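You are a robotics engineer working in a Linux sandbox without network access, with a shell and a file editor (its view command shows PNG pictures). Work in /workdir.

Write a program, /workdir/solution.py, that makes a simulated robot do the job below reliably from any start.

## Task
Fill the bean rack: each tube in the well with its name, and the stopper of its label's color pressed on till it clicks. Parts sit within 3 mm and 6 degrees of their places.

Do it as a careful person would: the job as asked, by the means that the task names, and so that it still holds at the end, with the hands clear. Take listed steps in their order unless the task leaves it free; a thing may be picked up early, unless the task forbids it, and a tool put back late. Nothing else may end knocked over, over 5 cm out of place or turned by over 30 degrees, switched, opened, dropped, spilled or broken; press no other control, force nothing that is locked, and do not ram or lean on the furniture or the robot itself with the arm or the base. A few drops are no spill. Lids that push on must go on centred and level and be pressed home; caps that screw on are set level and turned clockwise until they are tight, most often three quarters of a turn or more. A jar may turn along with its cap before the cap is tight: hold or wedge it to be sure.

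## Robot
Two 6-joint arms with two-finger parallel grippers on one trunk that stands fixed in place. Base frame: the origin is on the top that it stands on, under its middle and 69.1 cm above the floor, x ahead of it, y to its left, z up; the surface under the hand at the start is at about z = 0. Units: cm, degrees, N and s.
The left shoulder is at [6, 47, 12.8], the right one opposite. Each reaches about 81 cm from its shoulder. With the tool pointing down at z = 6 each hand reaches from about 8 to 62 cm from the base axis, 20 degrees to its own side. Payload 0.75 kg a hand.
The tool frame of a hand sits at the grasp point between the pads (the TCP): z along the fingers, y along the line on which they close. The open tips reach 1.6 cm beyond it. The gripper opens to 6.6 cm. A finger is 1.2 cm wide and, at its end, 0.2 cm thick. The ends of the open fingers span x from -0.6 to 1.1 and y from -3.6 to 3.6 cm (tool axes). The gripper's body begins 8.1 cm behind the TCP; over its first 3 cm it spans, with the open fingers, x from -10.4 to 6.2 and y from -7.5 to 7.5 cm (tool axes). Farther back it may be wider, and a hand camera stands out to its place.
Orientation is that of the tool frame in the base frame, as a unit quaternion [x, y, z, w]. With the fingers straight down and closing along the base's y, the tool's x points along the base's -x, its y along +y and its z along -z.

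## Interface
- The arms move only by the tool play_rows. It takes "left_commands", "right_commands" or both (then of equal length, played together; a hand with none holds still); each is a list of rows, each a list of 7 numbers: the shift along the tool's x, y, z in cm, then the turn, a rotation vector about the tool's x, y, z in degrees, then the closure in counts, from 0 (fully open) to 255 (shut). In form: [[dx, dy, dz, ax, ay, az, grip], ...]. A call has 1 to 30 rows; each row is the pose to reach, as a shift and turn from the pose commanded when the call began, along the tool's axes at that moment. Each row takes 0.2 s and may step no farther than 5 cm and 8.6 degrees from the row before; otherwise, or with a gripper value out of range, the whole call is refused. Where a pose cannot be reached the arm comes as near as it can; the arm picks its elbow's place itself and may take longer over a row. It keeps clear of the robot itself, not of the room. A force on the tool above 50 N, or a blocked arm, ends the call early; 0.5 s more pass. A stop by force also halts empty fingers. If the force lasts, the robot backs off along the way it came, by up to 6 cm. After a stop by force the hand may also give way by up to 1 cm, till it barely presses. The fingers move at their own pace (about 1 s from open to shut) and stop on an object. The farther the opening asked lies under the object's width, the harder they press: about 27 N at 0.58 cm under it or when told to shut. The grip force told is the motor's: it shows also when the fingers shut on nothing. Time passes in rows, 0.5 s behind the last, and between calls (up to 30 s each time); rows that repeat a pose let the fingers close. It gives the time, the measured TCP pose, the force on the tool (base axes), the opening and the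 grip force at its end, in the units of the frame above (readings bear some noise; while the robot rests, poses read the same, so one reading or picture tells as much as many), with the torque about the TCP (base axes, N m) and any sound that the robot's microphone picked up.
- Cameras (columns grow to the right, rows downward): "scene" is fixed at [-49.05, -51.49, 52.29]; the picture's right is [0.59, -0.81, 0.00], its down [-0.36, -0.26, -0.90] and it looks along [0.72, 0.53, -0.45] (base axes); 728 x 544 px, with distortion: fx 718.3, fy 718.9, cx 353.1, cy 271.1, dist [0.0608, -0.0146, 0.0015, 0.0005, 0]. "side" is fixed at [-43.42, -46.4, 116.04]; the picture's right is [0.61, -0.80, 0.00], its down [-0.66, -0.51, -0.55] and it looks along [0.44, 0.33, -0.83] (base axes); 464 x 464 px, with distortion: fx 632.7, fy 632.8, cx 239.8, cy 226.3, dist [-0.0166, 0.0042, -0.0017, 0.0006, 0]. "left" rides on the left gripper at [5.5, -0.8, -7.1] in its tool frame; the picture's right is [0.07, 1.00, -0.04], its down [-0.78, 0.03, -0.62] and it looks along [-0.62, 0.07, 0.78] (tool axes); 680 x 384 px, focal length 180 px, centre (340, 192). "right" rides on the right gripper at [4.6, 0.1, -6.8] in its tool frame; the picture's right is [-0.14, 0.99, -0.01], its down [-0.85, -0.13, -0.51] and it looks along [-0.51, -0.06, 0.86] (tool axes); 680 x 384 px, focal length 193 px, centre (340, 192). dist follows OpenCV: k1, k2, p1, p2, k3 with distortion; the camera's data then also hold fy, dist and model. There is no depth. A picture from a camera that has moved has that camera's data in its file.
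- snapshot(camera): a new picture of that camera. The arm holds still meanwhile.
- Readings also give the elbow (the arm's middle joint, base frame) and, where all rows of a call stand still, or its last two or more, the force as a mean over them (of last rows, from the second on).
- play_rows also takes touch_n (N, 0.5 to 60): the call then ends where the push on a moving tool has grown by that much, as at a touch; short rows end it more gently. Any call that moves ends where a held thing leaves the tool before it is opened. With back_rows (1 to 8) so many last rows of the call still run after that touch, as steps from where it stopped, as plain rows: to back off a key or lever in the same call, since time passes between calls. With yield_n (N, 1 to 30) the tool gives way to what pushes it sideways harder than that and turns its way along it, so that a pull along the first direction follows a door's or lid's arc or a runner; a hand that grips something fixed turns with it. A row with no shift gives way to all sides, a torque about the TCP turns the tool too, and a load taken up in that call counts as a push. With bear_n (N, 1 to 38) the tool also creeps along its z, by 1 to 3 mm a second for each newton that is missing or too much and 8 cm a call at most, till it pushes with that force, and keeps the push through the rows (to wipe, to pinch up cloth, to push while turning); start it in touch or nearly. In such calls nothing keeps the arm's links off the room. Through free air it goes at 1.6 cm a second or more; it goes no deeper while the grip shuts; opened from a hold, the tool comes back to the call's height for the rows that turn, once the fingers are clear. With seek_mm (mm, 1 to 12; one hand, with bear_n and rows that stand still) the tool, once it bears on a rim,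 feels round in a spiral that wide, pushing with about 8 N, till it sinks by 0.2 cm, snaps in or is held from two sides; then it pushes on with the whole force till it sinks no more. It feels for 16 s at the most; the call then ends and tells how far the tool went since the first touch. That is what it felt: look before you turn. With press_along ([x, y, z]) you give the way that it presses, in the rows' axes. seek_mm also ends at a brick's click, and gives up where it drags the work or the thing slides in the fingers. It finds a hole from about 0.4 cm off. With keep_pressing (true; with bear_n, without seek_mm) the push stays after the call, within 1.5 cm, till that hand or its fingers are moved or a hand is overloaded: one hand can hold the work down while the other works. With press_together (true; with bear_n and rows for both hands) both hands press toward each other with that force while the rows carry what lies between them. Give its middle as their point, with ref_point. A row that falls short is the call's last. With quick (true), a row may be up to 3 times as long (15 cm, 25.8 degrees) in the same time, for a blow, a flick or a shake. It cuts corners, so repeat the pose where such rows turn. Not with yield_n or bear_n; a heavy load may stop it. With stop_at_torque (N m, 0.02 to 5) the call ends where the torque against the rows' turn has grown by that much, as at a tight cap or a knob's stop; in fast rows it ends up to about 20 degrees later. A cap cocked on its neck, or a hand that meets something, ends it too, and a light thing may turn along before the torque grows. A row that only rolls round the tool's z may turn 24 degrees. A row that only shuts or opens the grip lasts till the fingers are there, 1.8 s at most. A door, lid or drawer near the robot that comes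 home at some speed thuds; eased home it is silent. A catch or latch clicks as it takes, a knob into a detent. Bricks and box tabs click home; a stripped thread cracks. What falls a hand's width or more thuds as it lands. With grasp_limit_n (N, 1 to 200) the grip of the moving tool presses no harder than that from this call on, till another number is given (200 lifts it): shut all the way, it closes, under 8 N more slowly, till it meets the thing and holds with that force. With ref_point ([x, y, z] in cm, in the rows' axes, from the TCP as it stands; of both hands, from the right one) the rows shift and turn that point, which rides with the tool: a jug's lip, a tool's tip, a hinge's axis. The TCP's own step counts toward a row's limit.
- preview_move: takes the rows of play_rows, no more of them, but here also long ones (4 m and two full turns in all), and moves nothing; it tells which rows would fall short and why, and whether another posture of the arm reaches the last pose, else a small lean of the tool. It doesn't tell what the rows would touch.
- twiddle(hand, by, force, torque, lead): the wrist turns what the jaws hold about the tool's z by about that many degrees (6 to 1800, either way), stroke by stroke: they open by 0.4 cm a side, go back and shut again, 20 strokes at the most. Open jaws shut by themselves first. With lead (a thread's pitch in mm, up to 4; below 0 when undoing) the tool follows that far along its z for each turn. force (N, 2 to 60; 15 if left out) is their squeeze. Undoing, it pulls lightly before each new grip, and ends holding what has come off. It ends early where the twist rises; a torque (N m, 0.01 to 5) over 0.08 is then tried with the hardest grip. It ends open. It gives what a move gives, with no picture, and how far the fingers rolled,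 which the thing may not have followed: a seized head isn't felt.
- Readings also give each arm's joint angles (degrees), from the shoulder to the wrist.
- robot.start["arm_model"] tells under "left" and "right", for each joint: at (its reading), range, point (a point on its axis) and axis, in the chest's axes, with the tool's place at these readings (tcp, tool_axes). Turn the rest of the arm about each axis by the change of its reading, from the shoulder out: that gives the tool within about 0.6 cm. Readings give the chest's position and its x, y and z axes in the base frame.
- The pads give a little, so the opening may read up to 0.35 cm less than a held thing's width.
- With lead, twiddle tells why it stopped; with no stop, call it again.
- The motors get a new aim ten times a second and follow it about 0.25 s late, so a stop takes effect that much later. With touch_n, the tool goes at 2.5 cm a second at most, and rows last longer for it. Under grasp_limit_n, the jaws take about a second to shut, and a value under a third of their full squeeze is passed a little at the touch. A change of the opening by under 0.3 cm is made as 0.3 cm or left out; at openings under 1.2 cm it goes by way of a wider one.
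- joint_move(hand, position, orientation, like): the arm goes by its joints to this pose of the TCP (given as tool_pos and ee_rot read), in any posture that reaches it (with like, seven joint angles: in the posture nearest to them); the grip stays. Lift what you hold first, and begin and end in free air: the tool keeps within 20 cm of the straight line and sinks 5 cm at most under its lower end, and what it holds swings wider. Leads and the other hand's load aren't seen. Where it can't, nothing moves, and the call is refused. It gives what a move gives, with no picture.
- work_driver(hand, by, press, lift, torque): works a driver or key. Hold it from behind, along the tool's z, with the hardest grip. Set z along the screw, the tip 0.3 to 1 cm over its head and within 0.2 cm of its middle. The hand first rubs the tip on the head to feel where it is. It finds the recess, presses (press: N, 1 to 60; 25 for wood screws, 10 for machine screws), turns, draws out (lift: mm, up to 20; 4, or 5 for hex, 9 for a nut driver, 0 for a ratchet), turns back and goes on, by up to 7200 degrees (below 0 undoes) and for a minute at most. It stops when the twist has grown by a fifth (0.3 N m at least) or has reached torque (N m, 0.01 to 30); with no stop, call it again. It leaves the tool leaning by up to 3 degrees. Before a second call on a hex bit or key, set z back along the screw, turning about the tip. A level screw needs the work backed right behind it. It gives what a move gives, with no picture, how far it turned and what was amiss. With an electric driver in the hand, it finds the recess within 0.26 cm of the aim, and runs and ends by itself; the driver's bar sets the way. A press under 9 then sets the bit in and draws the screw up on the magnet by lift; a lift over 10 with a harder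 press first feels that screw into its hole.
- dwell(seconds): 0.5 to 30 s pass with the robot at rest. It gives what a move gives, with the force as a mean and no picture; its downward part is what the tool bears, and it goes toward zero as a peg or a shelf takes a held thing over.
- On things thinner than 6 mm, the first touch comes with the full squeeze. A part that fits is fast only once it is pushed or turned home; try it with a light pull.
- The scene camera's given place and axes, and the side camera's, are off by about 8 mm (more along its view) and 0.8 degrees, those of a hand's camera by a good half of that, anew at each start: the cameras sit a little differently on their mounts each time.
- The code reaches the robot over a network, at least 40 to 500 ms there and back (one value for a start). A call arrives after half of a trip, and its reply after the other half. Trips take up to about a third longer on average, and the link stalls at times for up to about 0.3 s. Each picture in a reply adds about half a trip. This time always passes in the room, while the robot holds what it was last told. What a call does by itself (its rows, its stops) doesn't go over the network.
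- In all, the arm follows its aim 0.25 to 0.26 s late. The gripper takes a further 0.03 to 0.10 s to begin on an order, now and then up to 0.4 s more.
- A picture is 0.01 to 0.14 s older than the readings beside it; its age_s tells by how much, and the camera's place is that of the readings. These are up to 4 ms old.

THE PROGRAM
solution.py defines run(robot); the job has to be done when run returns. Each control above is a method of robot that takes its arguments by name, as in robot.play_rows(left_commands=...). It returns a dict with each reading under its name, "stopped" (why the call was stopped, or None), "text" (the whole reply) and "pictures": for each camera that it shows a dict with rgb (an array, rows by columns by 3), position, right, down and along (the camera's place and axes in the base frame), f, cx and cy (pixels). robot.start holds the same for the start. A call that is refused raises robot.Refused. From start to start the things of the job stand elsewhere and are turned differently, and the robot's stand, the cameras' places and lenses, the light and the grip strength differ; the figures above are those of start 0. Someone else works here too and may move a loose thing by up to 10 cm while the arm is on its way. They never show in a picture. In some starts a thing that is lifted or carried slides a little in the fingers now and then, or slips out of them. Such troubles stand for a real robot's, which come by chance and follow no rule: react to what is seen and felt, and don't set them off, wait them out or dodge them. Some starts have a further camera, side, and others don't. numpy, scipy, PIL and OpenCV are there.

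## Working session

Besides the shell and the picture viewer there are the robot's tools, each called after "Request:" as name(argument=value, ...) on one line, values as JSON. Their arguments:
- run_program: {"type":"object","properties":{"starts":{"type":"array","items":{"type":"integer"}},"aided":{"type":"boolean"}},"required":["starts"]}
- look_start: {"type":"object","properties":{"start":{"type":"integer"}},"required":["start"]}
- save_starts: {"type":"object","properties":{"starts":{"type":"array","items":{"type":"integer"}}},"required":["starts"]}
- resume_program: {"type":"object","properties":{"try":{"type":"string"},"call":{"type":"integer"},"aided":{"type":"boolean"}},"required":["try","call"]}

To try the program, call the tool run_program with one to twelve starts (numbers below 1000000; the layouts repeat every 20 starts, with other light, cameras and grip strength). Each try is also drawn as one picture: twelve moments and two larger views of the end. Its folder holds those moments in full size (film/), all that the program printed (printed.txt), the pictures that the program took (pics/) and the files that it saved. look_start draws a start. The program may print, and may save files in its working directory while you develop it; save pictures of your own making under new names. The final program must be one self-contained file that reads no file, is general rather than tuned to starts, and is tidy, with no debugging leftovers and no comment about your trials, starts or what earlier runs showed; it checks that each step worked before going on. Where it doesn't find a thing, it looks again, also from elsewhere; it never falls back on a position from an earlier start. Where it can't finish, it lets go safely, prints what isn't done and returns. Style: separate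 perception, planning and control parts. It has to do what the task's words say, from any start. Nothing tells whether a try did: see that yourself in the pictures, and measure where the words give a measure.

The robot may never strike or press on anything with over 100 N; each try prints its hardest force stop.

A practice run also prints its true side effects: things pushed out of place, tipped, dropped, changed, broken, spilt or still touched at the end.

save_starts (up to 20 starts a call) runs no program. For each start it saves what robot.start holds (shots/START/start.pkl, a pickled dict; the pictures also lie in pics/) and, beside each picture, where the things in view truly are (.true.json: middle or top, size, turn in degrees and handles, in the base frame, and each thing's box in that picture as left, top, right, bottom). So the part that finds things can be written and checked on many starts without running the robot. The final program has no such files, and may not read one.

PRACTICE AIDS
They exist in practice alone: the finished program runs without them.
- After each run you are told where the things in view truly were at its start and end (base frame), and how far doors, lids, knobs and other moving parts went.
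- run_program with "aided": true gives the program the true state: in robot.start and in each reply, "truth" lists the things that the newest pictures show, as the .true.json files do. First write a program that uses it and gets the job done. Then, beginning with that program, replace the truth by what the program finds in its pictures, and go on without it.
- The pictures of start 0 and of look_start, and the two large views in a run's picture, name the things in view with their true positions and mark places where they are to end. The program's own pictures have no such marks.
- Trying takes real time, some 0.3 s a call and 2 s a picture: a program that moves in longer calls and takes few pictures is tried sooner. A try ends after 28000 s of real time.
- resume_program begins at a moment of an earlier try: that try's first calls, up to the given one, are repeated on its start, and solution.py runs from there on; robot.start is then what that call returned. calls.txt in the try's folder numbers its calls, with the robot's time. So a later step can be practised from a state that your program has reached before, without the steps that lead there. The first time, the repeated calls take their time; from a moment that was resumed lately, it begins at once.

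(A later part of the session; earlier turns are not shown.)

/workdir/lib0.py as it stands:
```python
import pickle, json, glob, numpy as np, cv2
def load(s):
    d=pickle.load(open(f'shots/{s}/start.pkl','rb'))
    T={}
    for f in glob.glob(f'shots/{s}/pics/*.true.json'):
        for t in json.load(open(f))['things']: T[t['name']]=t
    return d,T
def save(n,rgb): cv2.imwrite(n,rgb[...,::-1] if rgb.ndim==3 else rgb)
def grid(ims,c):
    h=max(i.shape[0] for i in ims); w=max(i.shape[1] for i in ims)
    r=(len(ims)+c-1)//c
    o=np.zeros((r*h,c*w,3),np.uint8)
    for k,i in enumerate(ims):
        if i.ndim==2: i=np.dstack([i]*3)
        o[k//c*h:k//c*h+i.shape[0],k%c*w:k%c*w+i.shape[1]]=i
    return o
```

View /workdir/tmp/g0.png

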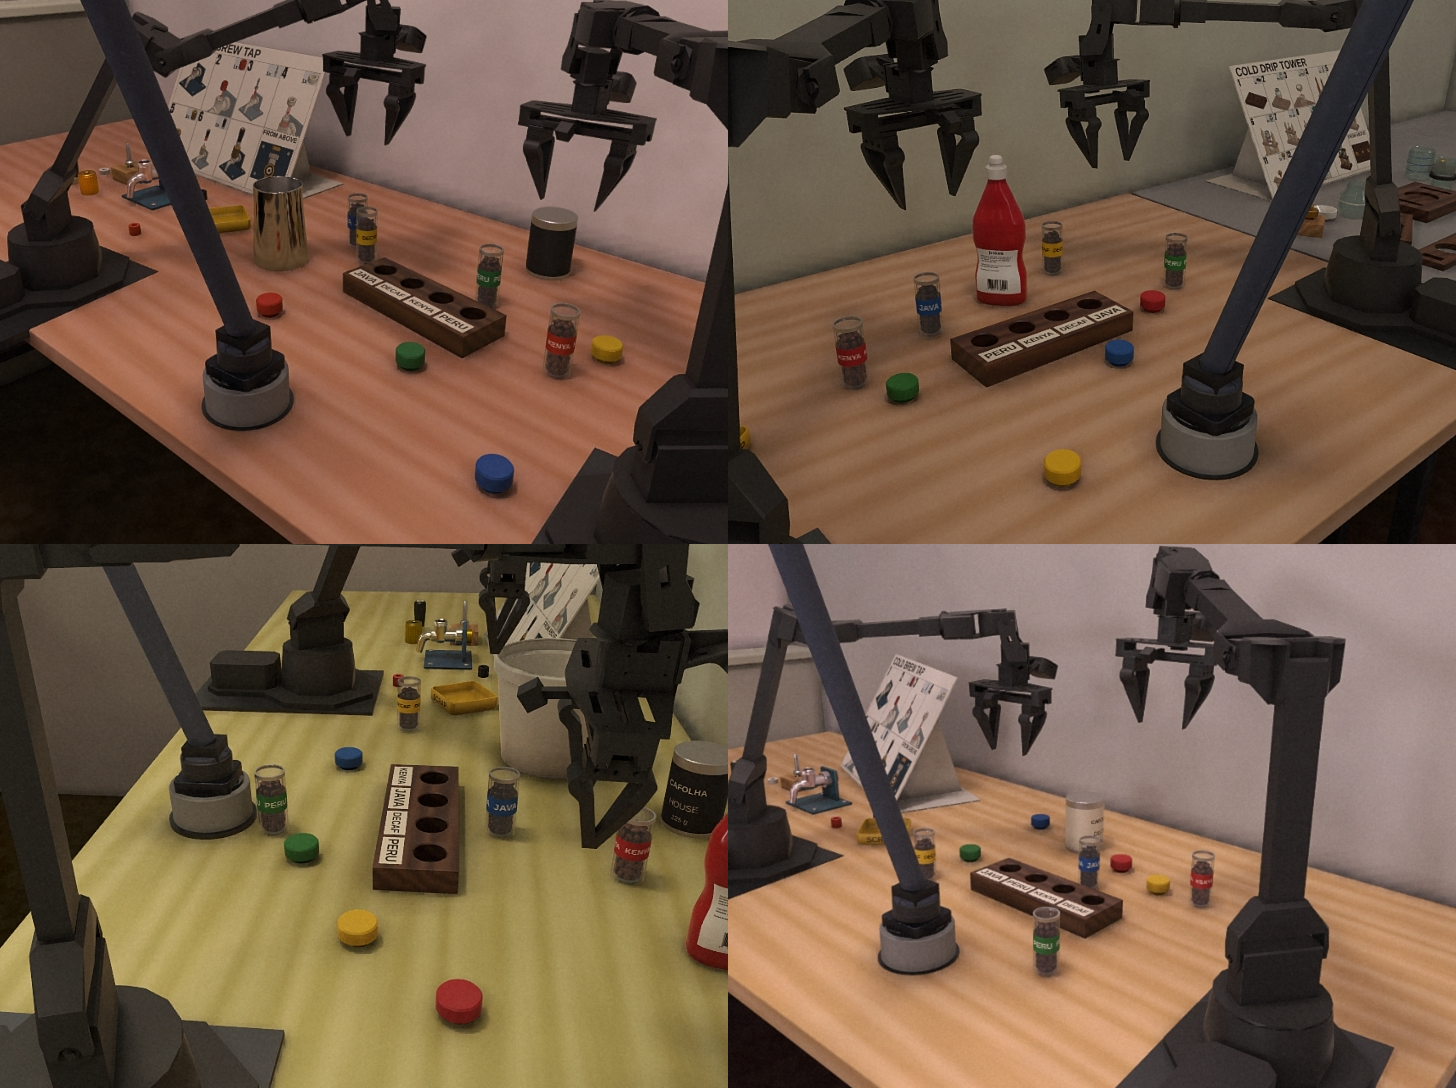

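View /workdir/tmp/g1.png

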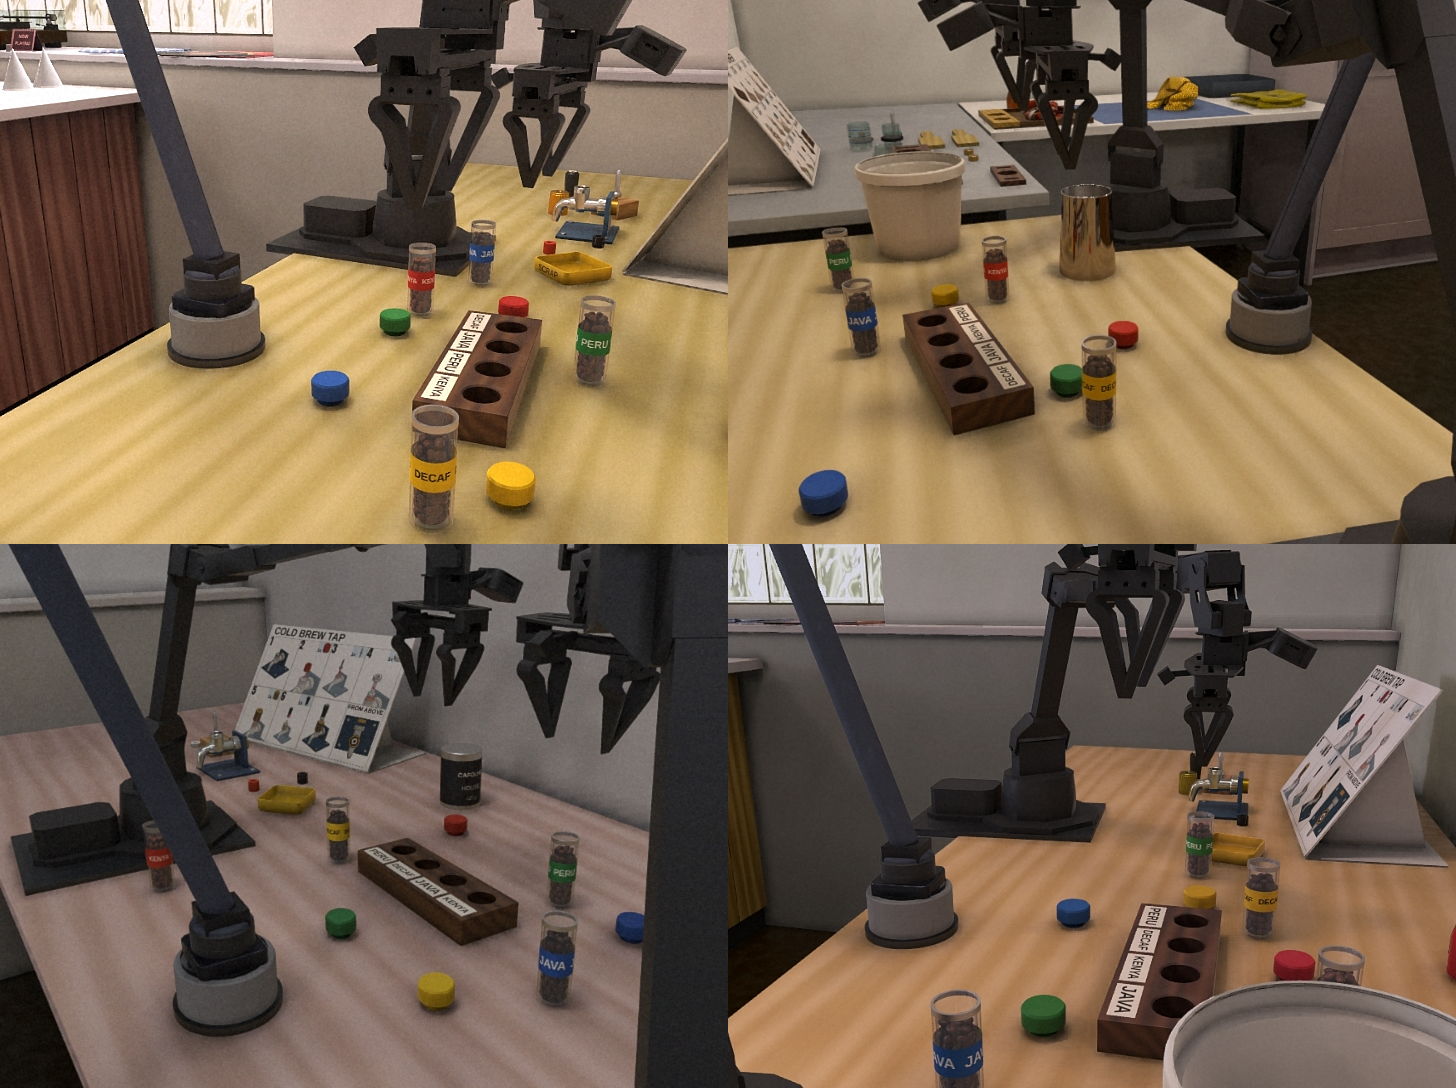

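View /workdir/tmp/g2.png

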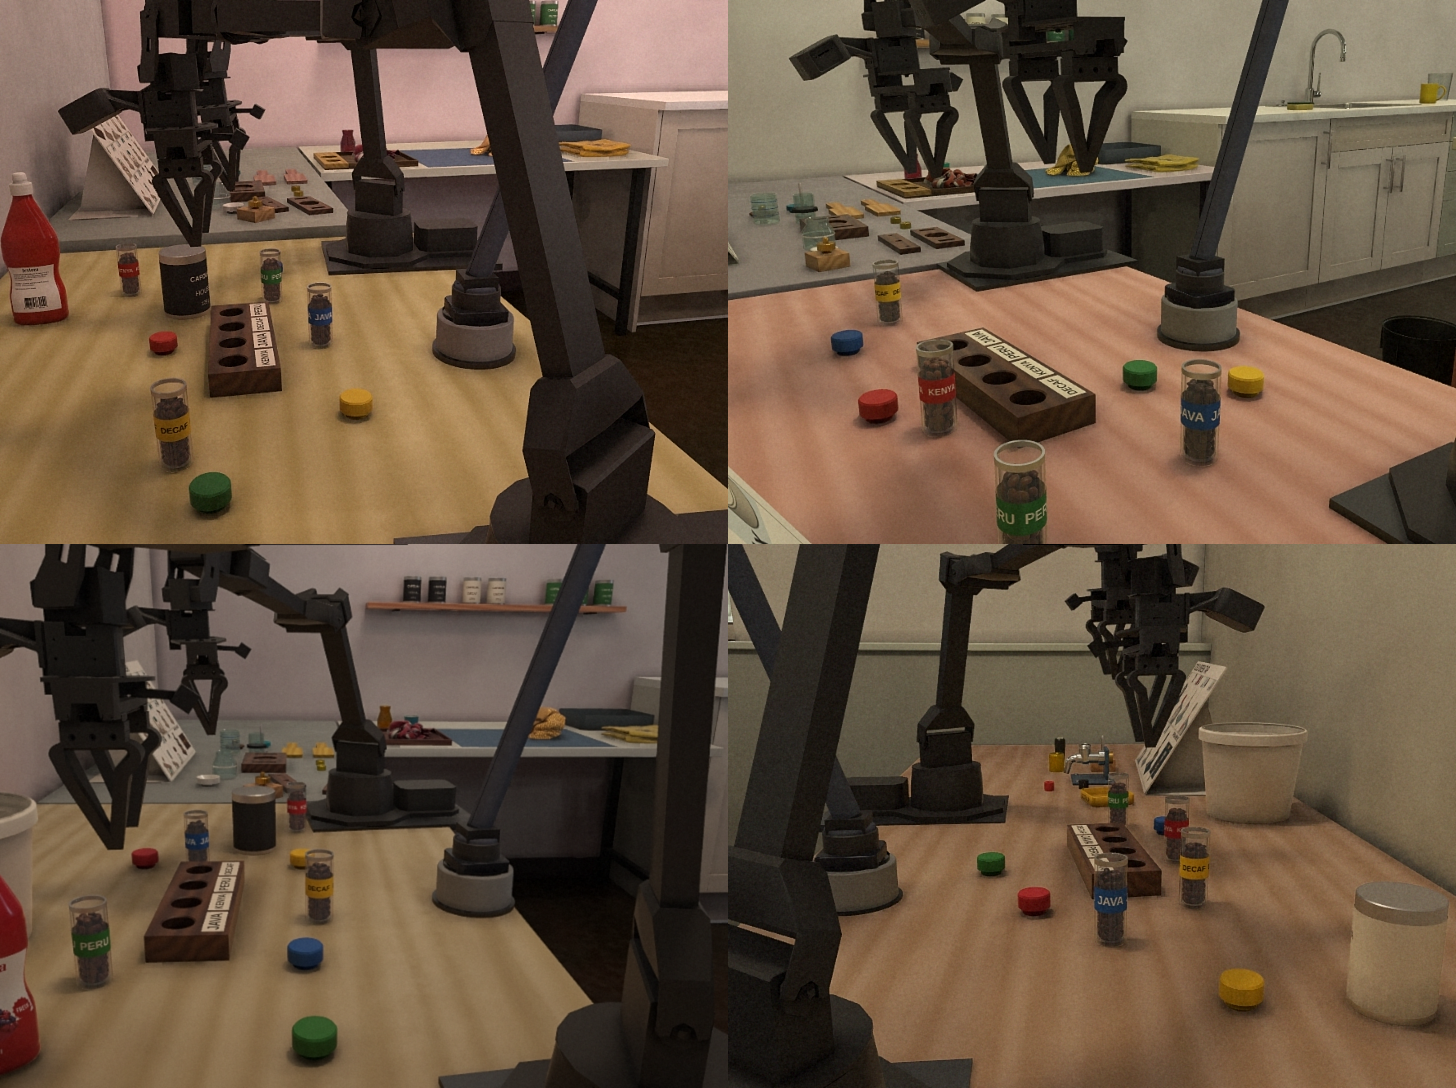

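View /workdir/tmp/g3.png

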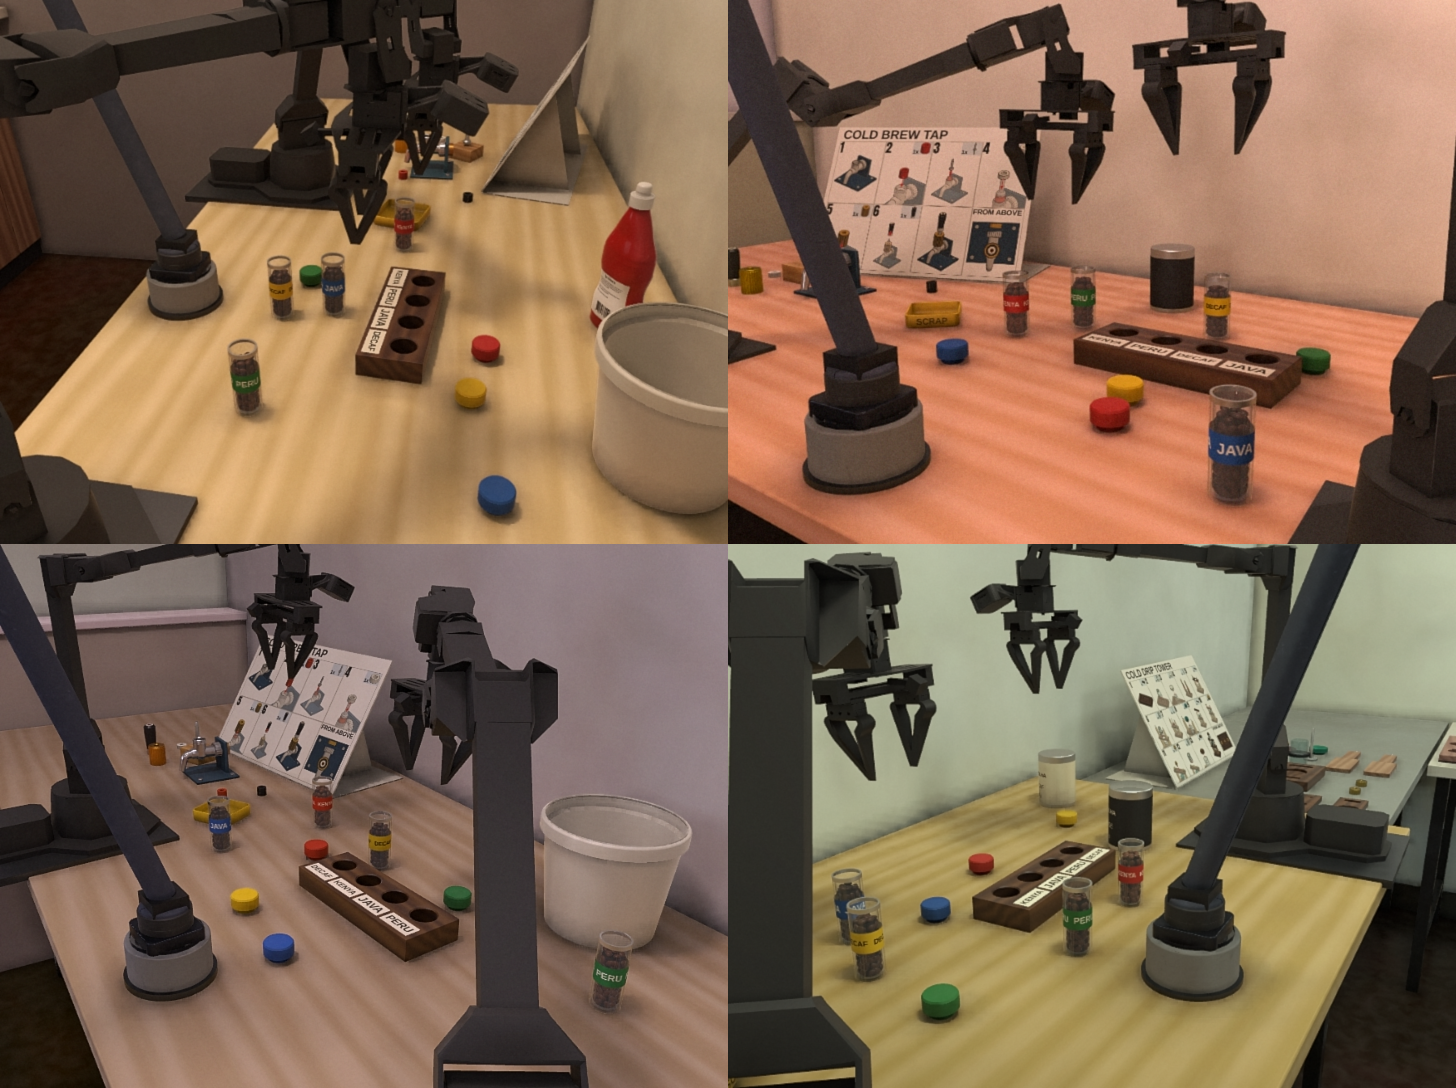

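View /workdir/tmp/g4.png

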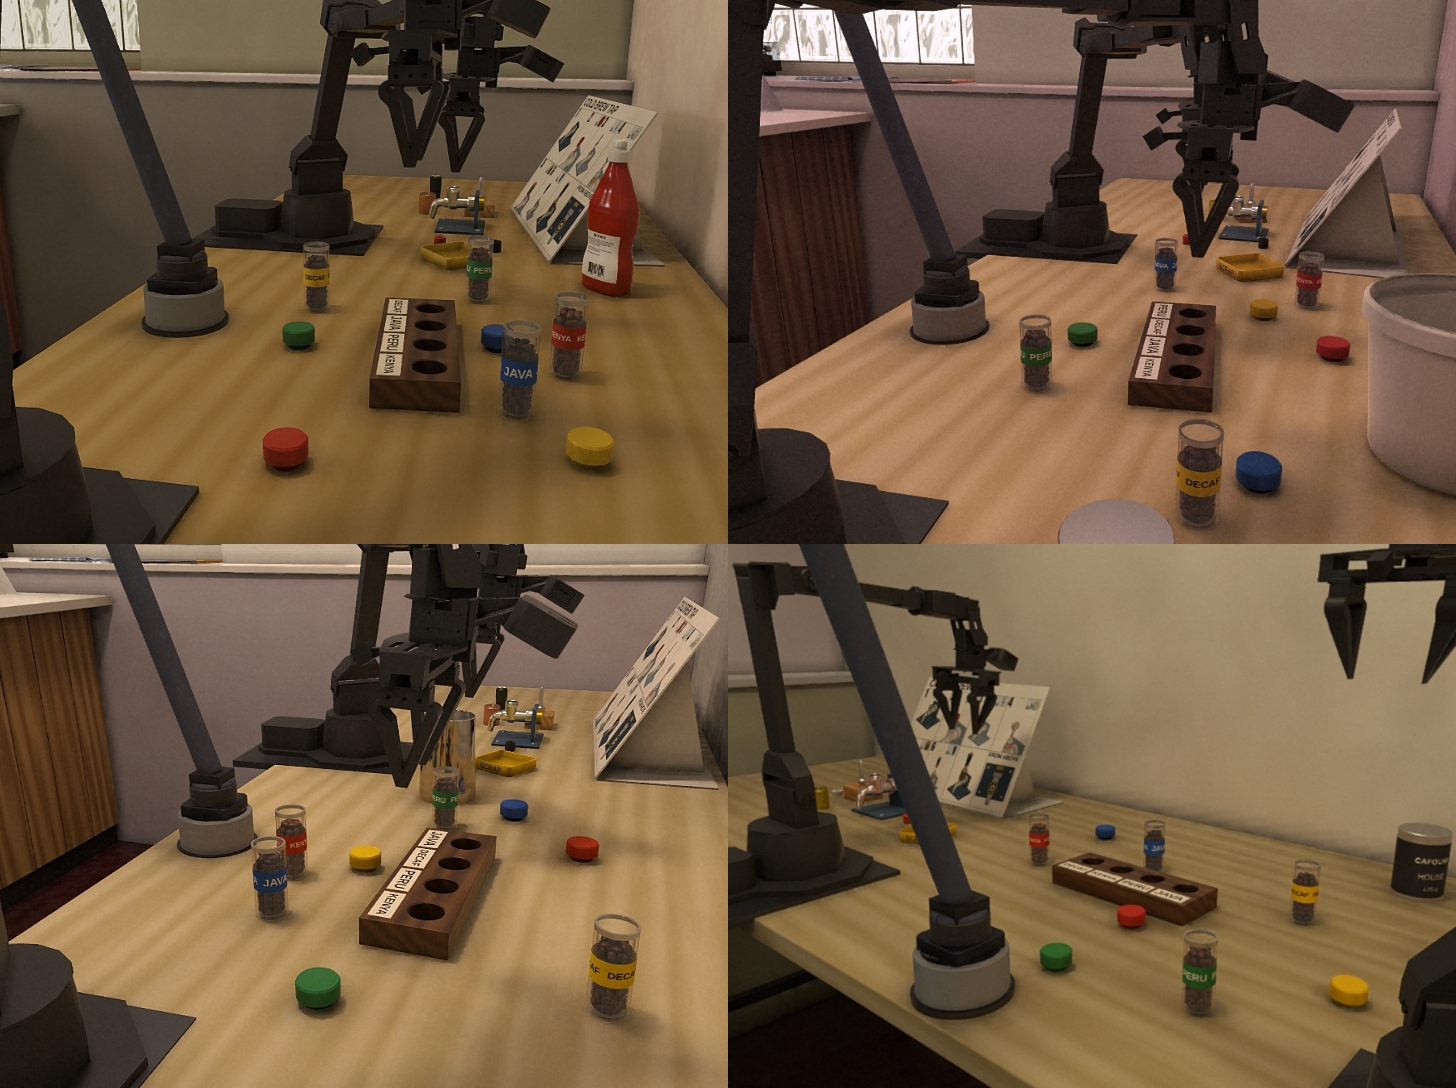

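```bash
cd /workdir && python3 -c "
from lib0 import *
save('tmp/g0.png',grid([load(s)[0]['pictures'][c]['rgb'] for s in (1,3,6,13) for c in ('left','right')],2))
save('tmp/g1.png',grid([load(s)[0]['pictures']['side']['rgb'] for s in range(1,13)],4))
a=load(4)[0]['pictures']['scene']['rgb'][280:540,300:640]
save('tmp/g2.png',cv2.resize(a,None,fx=4,fy=4,interpolation=cv2.INTER_CUBIC))
"
```

```text
(no output)
```

View /workdir/tmp/g0.png

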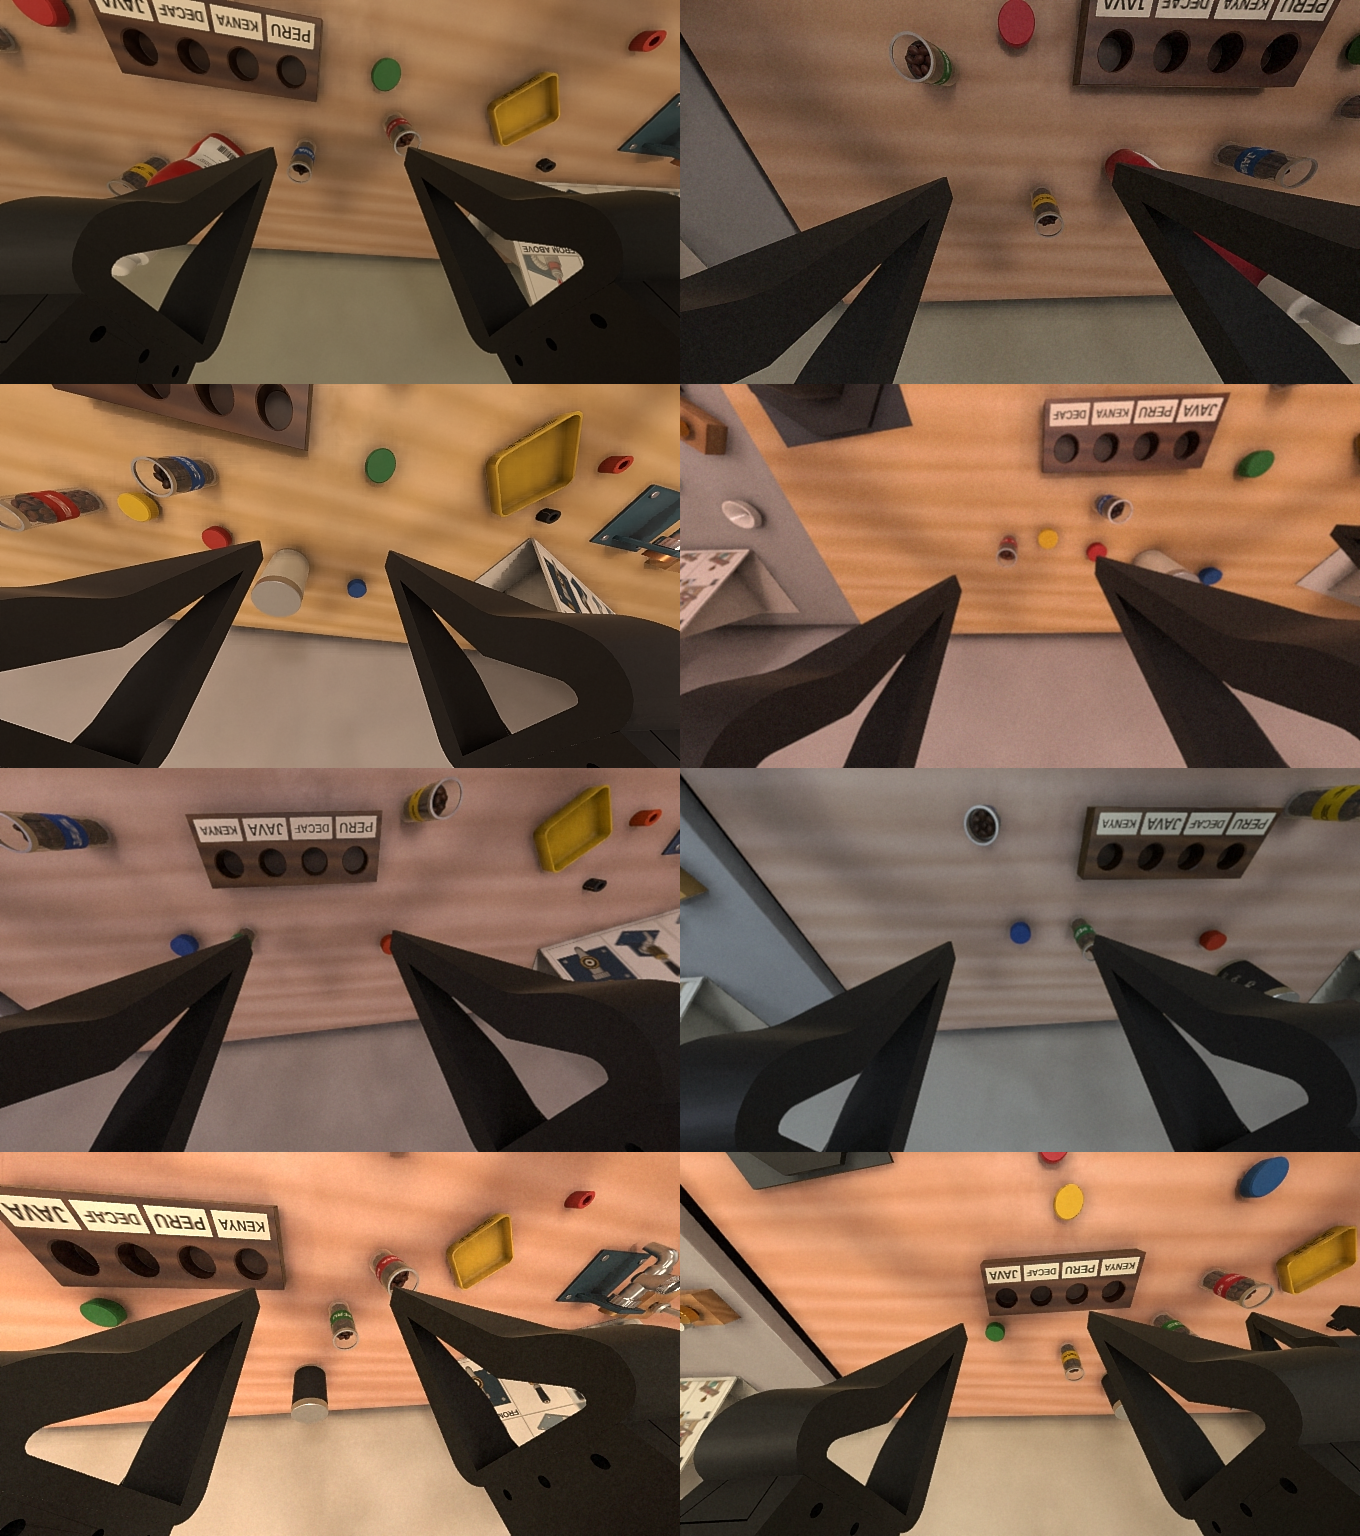

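View /workdir/tmp/g1.png

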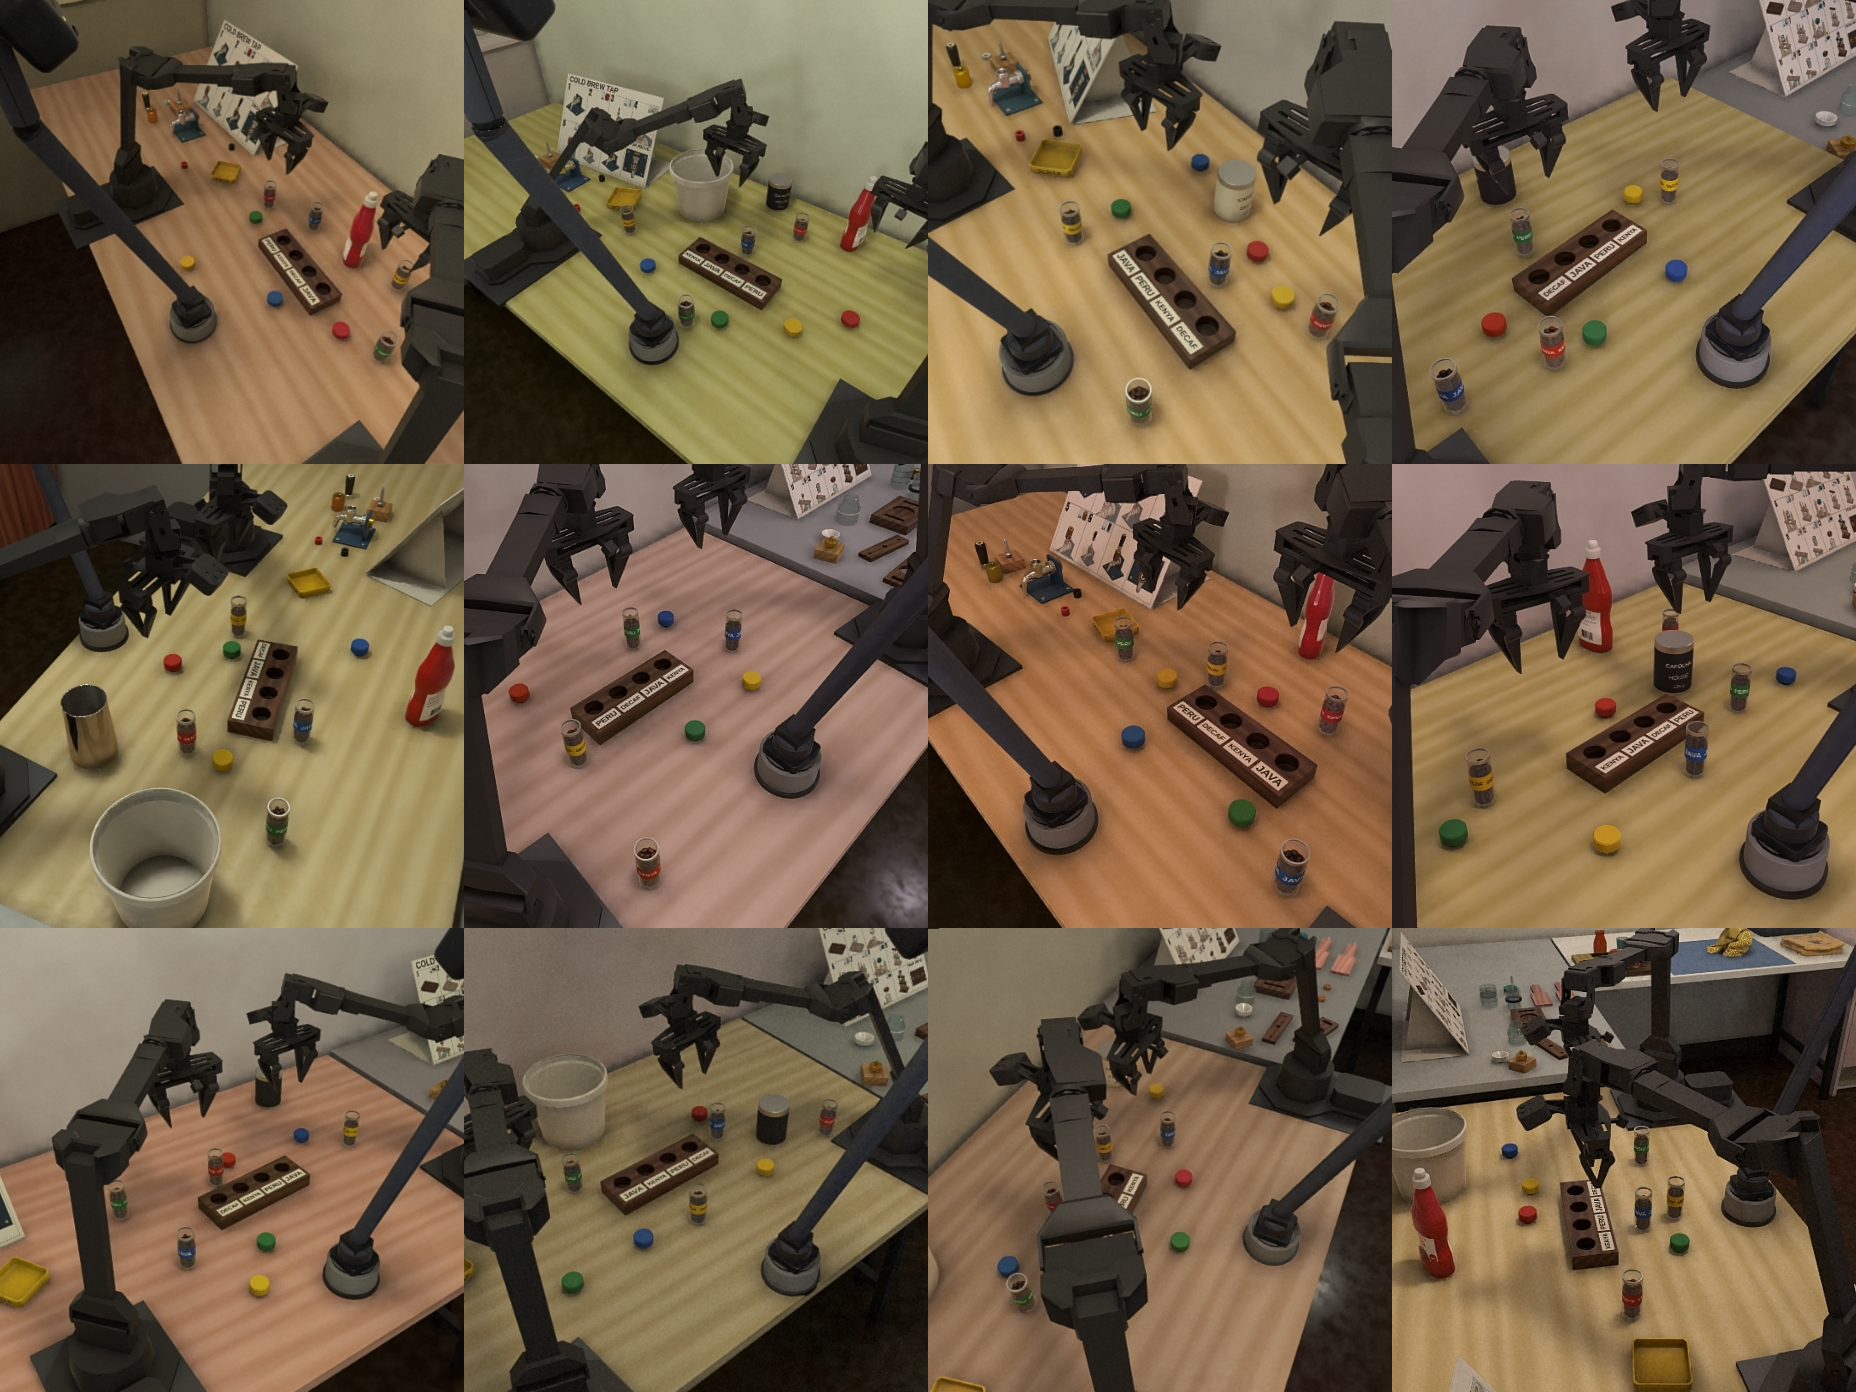

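View /workdir/tmp/g2.png

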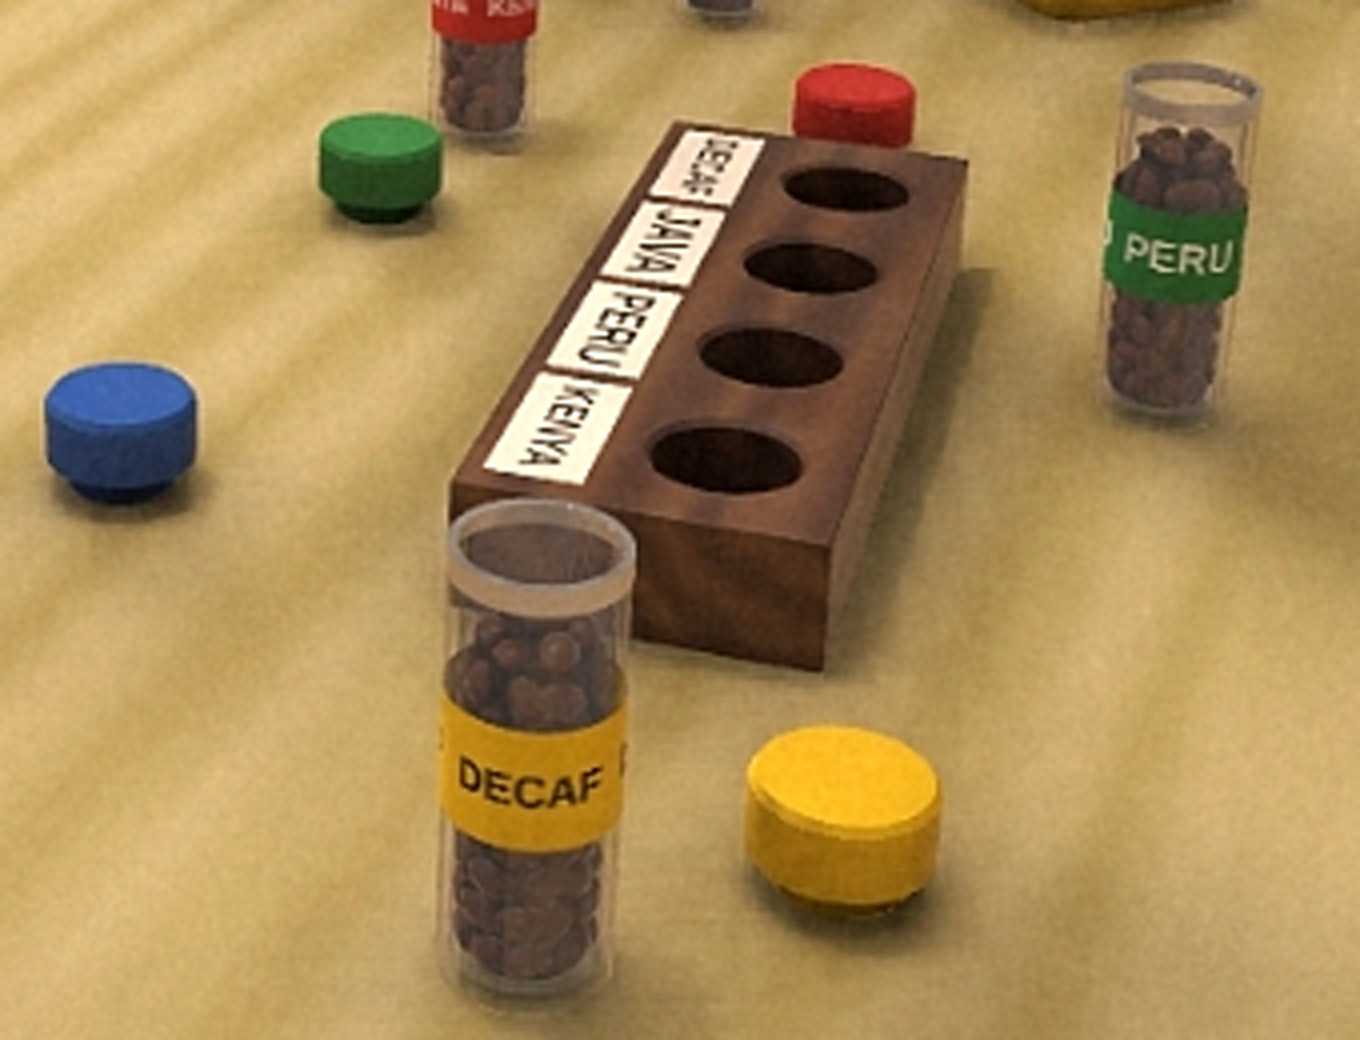

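```bash
cd /workdir && cat > solution.py <<'E'
import numpy as np, pickle, time
from scipy.spatial.transform import Rotation as Rot
def run(robot):
    log=[]
    print([k for k in robot.start], dir(robot))
    print(robot.start.get('truth'))
    def call(n,**k):
        t=time.time()
        try: r=getattr(robot,n)(**k)
        except robot.Refused as e:
            print('REFUSED',n,e); return None
        print('-----',n,{a:(b if 'commands' not in a else b[-1]) for a,b in k.items()},round(time.time()-t,2),list(r.get('pictures',{})), [x for x in r if x not in robot.start])
        print(r['text']); log.append((n,k,r)); return r
    call('play_rows',right_commands=[[0,0,-i,0,0,0,0] for i in range(1,7)])
    call('snapshot',camera='right')
    call('preview_move',right_commands=[[0,0,0,0,0,0,0],[-30,30,0,0,0,0,0]])
    call('joint_move',hand='right',position=[28,-20,28],orientation=[0,1,0,0])
    call('play_rows',right_commands=[[0,0,0,0,0,0,128]]*3)
    call('play_rows',right_commands=[[0,0,0,0,0,0,255]]*1)
    call('dwell',seconds=0.5)
    pickle.dump(log,open('log.pkl','wb'))
E
```

```text
(no output)
```

Request:
run_program(starts=[0], aided=true)

```text
start 0: the program ran to its end; ended at 8 s after 7 calls; force stops 0; side effects: none; picture: runs/002_start0/film.png
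truly, at the start (base frame, cm): java bean tube middle [44.7, 16.3, 4.6], turned -19.0 degrees; decaf bean tube middle [40.4, 11.3, 4.6], turned -150.0 degrees; kenya bean tube middle [28.0, -27.3, 4.6], turned 161.0 degrees; peru bean tube middle [38.9, -11.9, 4.6], turned 9.0 degrees; blue stopper middle [4.9, -30.0, 1.2], turned -89.0 degrees; yellow stopper middle [35.0, -31.1, 1.2], turned -67.0 degrees; red stopper middle [17.4, 12.4, 1.2], turned -141.0 degrees; green stopper middle [18.1, -11.5, 1.2], turned -56.0 degrees; steel pitcher middle [32.2, 23.3, 6.7], turned -127.0 degrees; bean rack middle [30.7, -5.2, 1.6], turned -103.0 degrees; coffee tin middle [55.3, -14.7, 5.0], turned 172.0 degrees; scrap tray middle [37.7, 41.8, 1.0], turned -126.0 degrees
truly, at the end (base frame, cm): java bean tube middle [44.7, 16.3, 4.6], turned -19.0 degrees; decaf bean tube middle [40.4, 11.3, 4.6], turned -150.0 degrees; kenya bean tube middle [28.0, -27.3, 4.6], turned 161.0 degrees; peru bean tube middle [38.9, -11.9, 4.6], turned 9.0 degrees; blue stopper middle [4.9, -30.0, 1.2], turned -89.0 degrees; yellow stopper middle [35.0, -31.1, 1.2], turned -67.0 degrees; red stopper middle [17.4, 12.4, 1.2], turned -141.0 degrees; green stopper middle [18.1, -11.5, 1.2], turned -56.0 degrees; steel pitcher middle [32.2, 23.3, 6.7], turned -127.0 degrees; bean rack middle [30.7, -5.2, 1.6], turned -103.0 degrees; coffee tin middle [55.3, -14.7, 5.0], turned 172.0 degrees; scrap tray middle [37.7, 41.8, 1.0], turned -126.0 degrees
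1.0, 0.01, -0.007]
left_ft_force: [0.5, -0.3, 1.2]
left_mean force: [1.17, -1.36, 0.81]
left_torque: [-0.01, 0.05, 0.05]
left_opening: 6.61
left_grip_force: 0.0
left_joint angles: [54.4, 33.0, 0.0, 37.6, 0.0, 110.8, 54.0]
left_elbow: [18.4, 29.59, 34.7]
right_tool_pos: [28.23, -19.86, 27.09]
right_ee_rot: [-0.002, 1.0, -0.011, -0.008]
right_ft_force: [5.8, 7.4, 4.1]
right_mean force: [6.08, 7.04, 4.47]
right_torque: [-0.11, 0.0, -0.01]
right_opening: 3.29
right_grip_force: 0.0
right_joint angles: [50.7, 0.0, 0.0, 81.9, 0.0, 99.7, 50.4]
right_elbow: [9.8, -42.4, 42.8]
right joints allow a turn about the tool's z of: [120.0, -220.0]
chest position: [0.0, -0.01, 12.8]
chest axes: [[1.0, 0.0, 0.0], [0.0, 1.0, 0.0], [0.0, 0.0, 1.0]]
----- play_rows {'right_commands': [0, 0, 0, 0, 0, 0, 255]} 0.62 [] ['left_mean force', 'right_mean force', "right joints allow a turn about the tool's z of"]
t: 6.3
left_tool_pos: [34.6, 7.0, 24.7]
left_ee_rot: [0.003, 1.0, 0.01, -0.007]
left_ft_force: [0.9, -1.4, 0.4]
left_mean force: [1.22, -1.31, 0.97]
left_torque: [0.01, 0.03, 0.0]
left_opening: 6.61
left_grip_force: 0.0
left_joint angles: [54.4, 33.0, 0.0, 37.6, 0.0, 110.8, 54.0]
left_elbow: [18.4, 29.59, 34.7]
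right_tool_pos: [28.23, -19.85, 27.09]
right_ee_rot: [-0.002, 1.0, -0.011, -0.008]
right_ft_force: [4.9, 6.3, 3.5]
right_mean force: [5.49, 6.28, 3.47]
right_torque: [-0.09, 0.0, 0.05]
right_opening: 0.0
right_grip_force: 21.6
right_joint angles: [50.7, 0.0, 0.0, 81.9, 0.0, 99.7, 50.4]
right_elbow: [9.8, -42.4, 42.8]
right joints allow a turn about the tool's z of: [120.0, -220.0]
chest position: [0.0, -0.01, 12.8]
chest axes: [[1.0, 0.0, 0.0], [0.0, 1.0, 0.0], [0.0, 0.0, 1.0]]
----- dwell {'seconds': 0.5} 0.78 [] ['left_mean force', 'right_mean force']
t: 7.5
left_tool_pos: [34.6, 7.0, 24.7]
left_ee_rot: [0.003, 1.0, 0.01, -0.007]
left_ft_force: [0.7, -1.1, 1.4]
left_mean force: [0.81, -1.43, 1.0]
left_torque: [0.03, 0.05, 0.0]
left_opening: 6.61
left_grip_force: 0.0
left_joint angles: [54.4, 33.0, 0.0, 37.6, 0.0, 110.8, 54.0]
left_elbow: [18.4, 29.59, 34.7]
right_tool_pos: [28.23, -19.85, 27.09]
right_ee_rot: [-0.002, 1.0, -0.011, -0.008]
right_ft_force: [4.7, 6.6, 3.7]
right_mean force: [5.07, 6.27, 3.2]
right_torque: [-0.09, 0.01, 0.01]
right_opening: 0.0
right_grip_force: 21.5
right_joint angles: [50.7, 0.0, 0.0, 81.9, 0.0, 99.7, 50.4]
right_elbow: [9.8, -42.4, 42.8]
chest position: [0.0, -0.01, 12.8]
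chest axes: [[1.0, 0.0, 0.0], [0.0, 1.0, 0.0], [0.0, 0.0, 1.0]]
```

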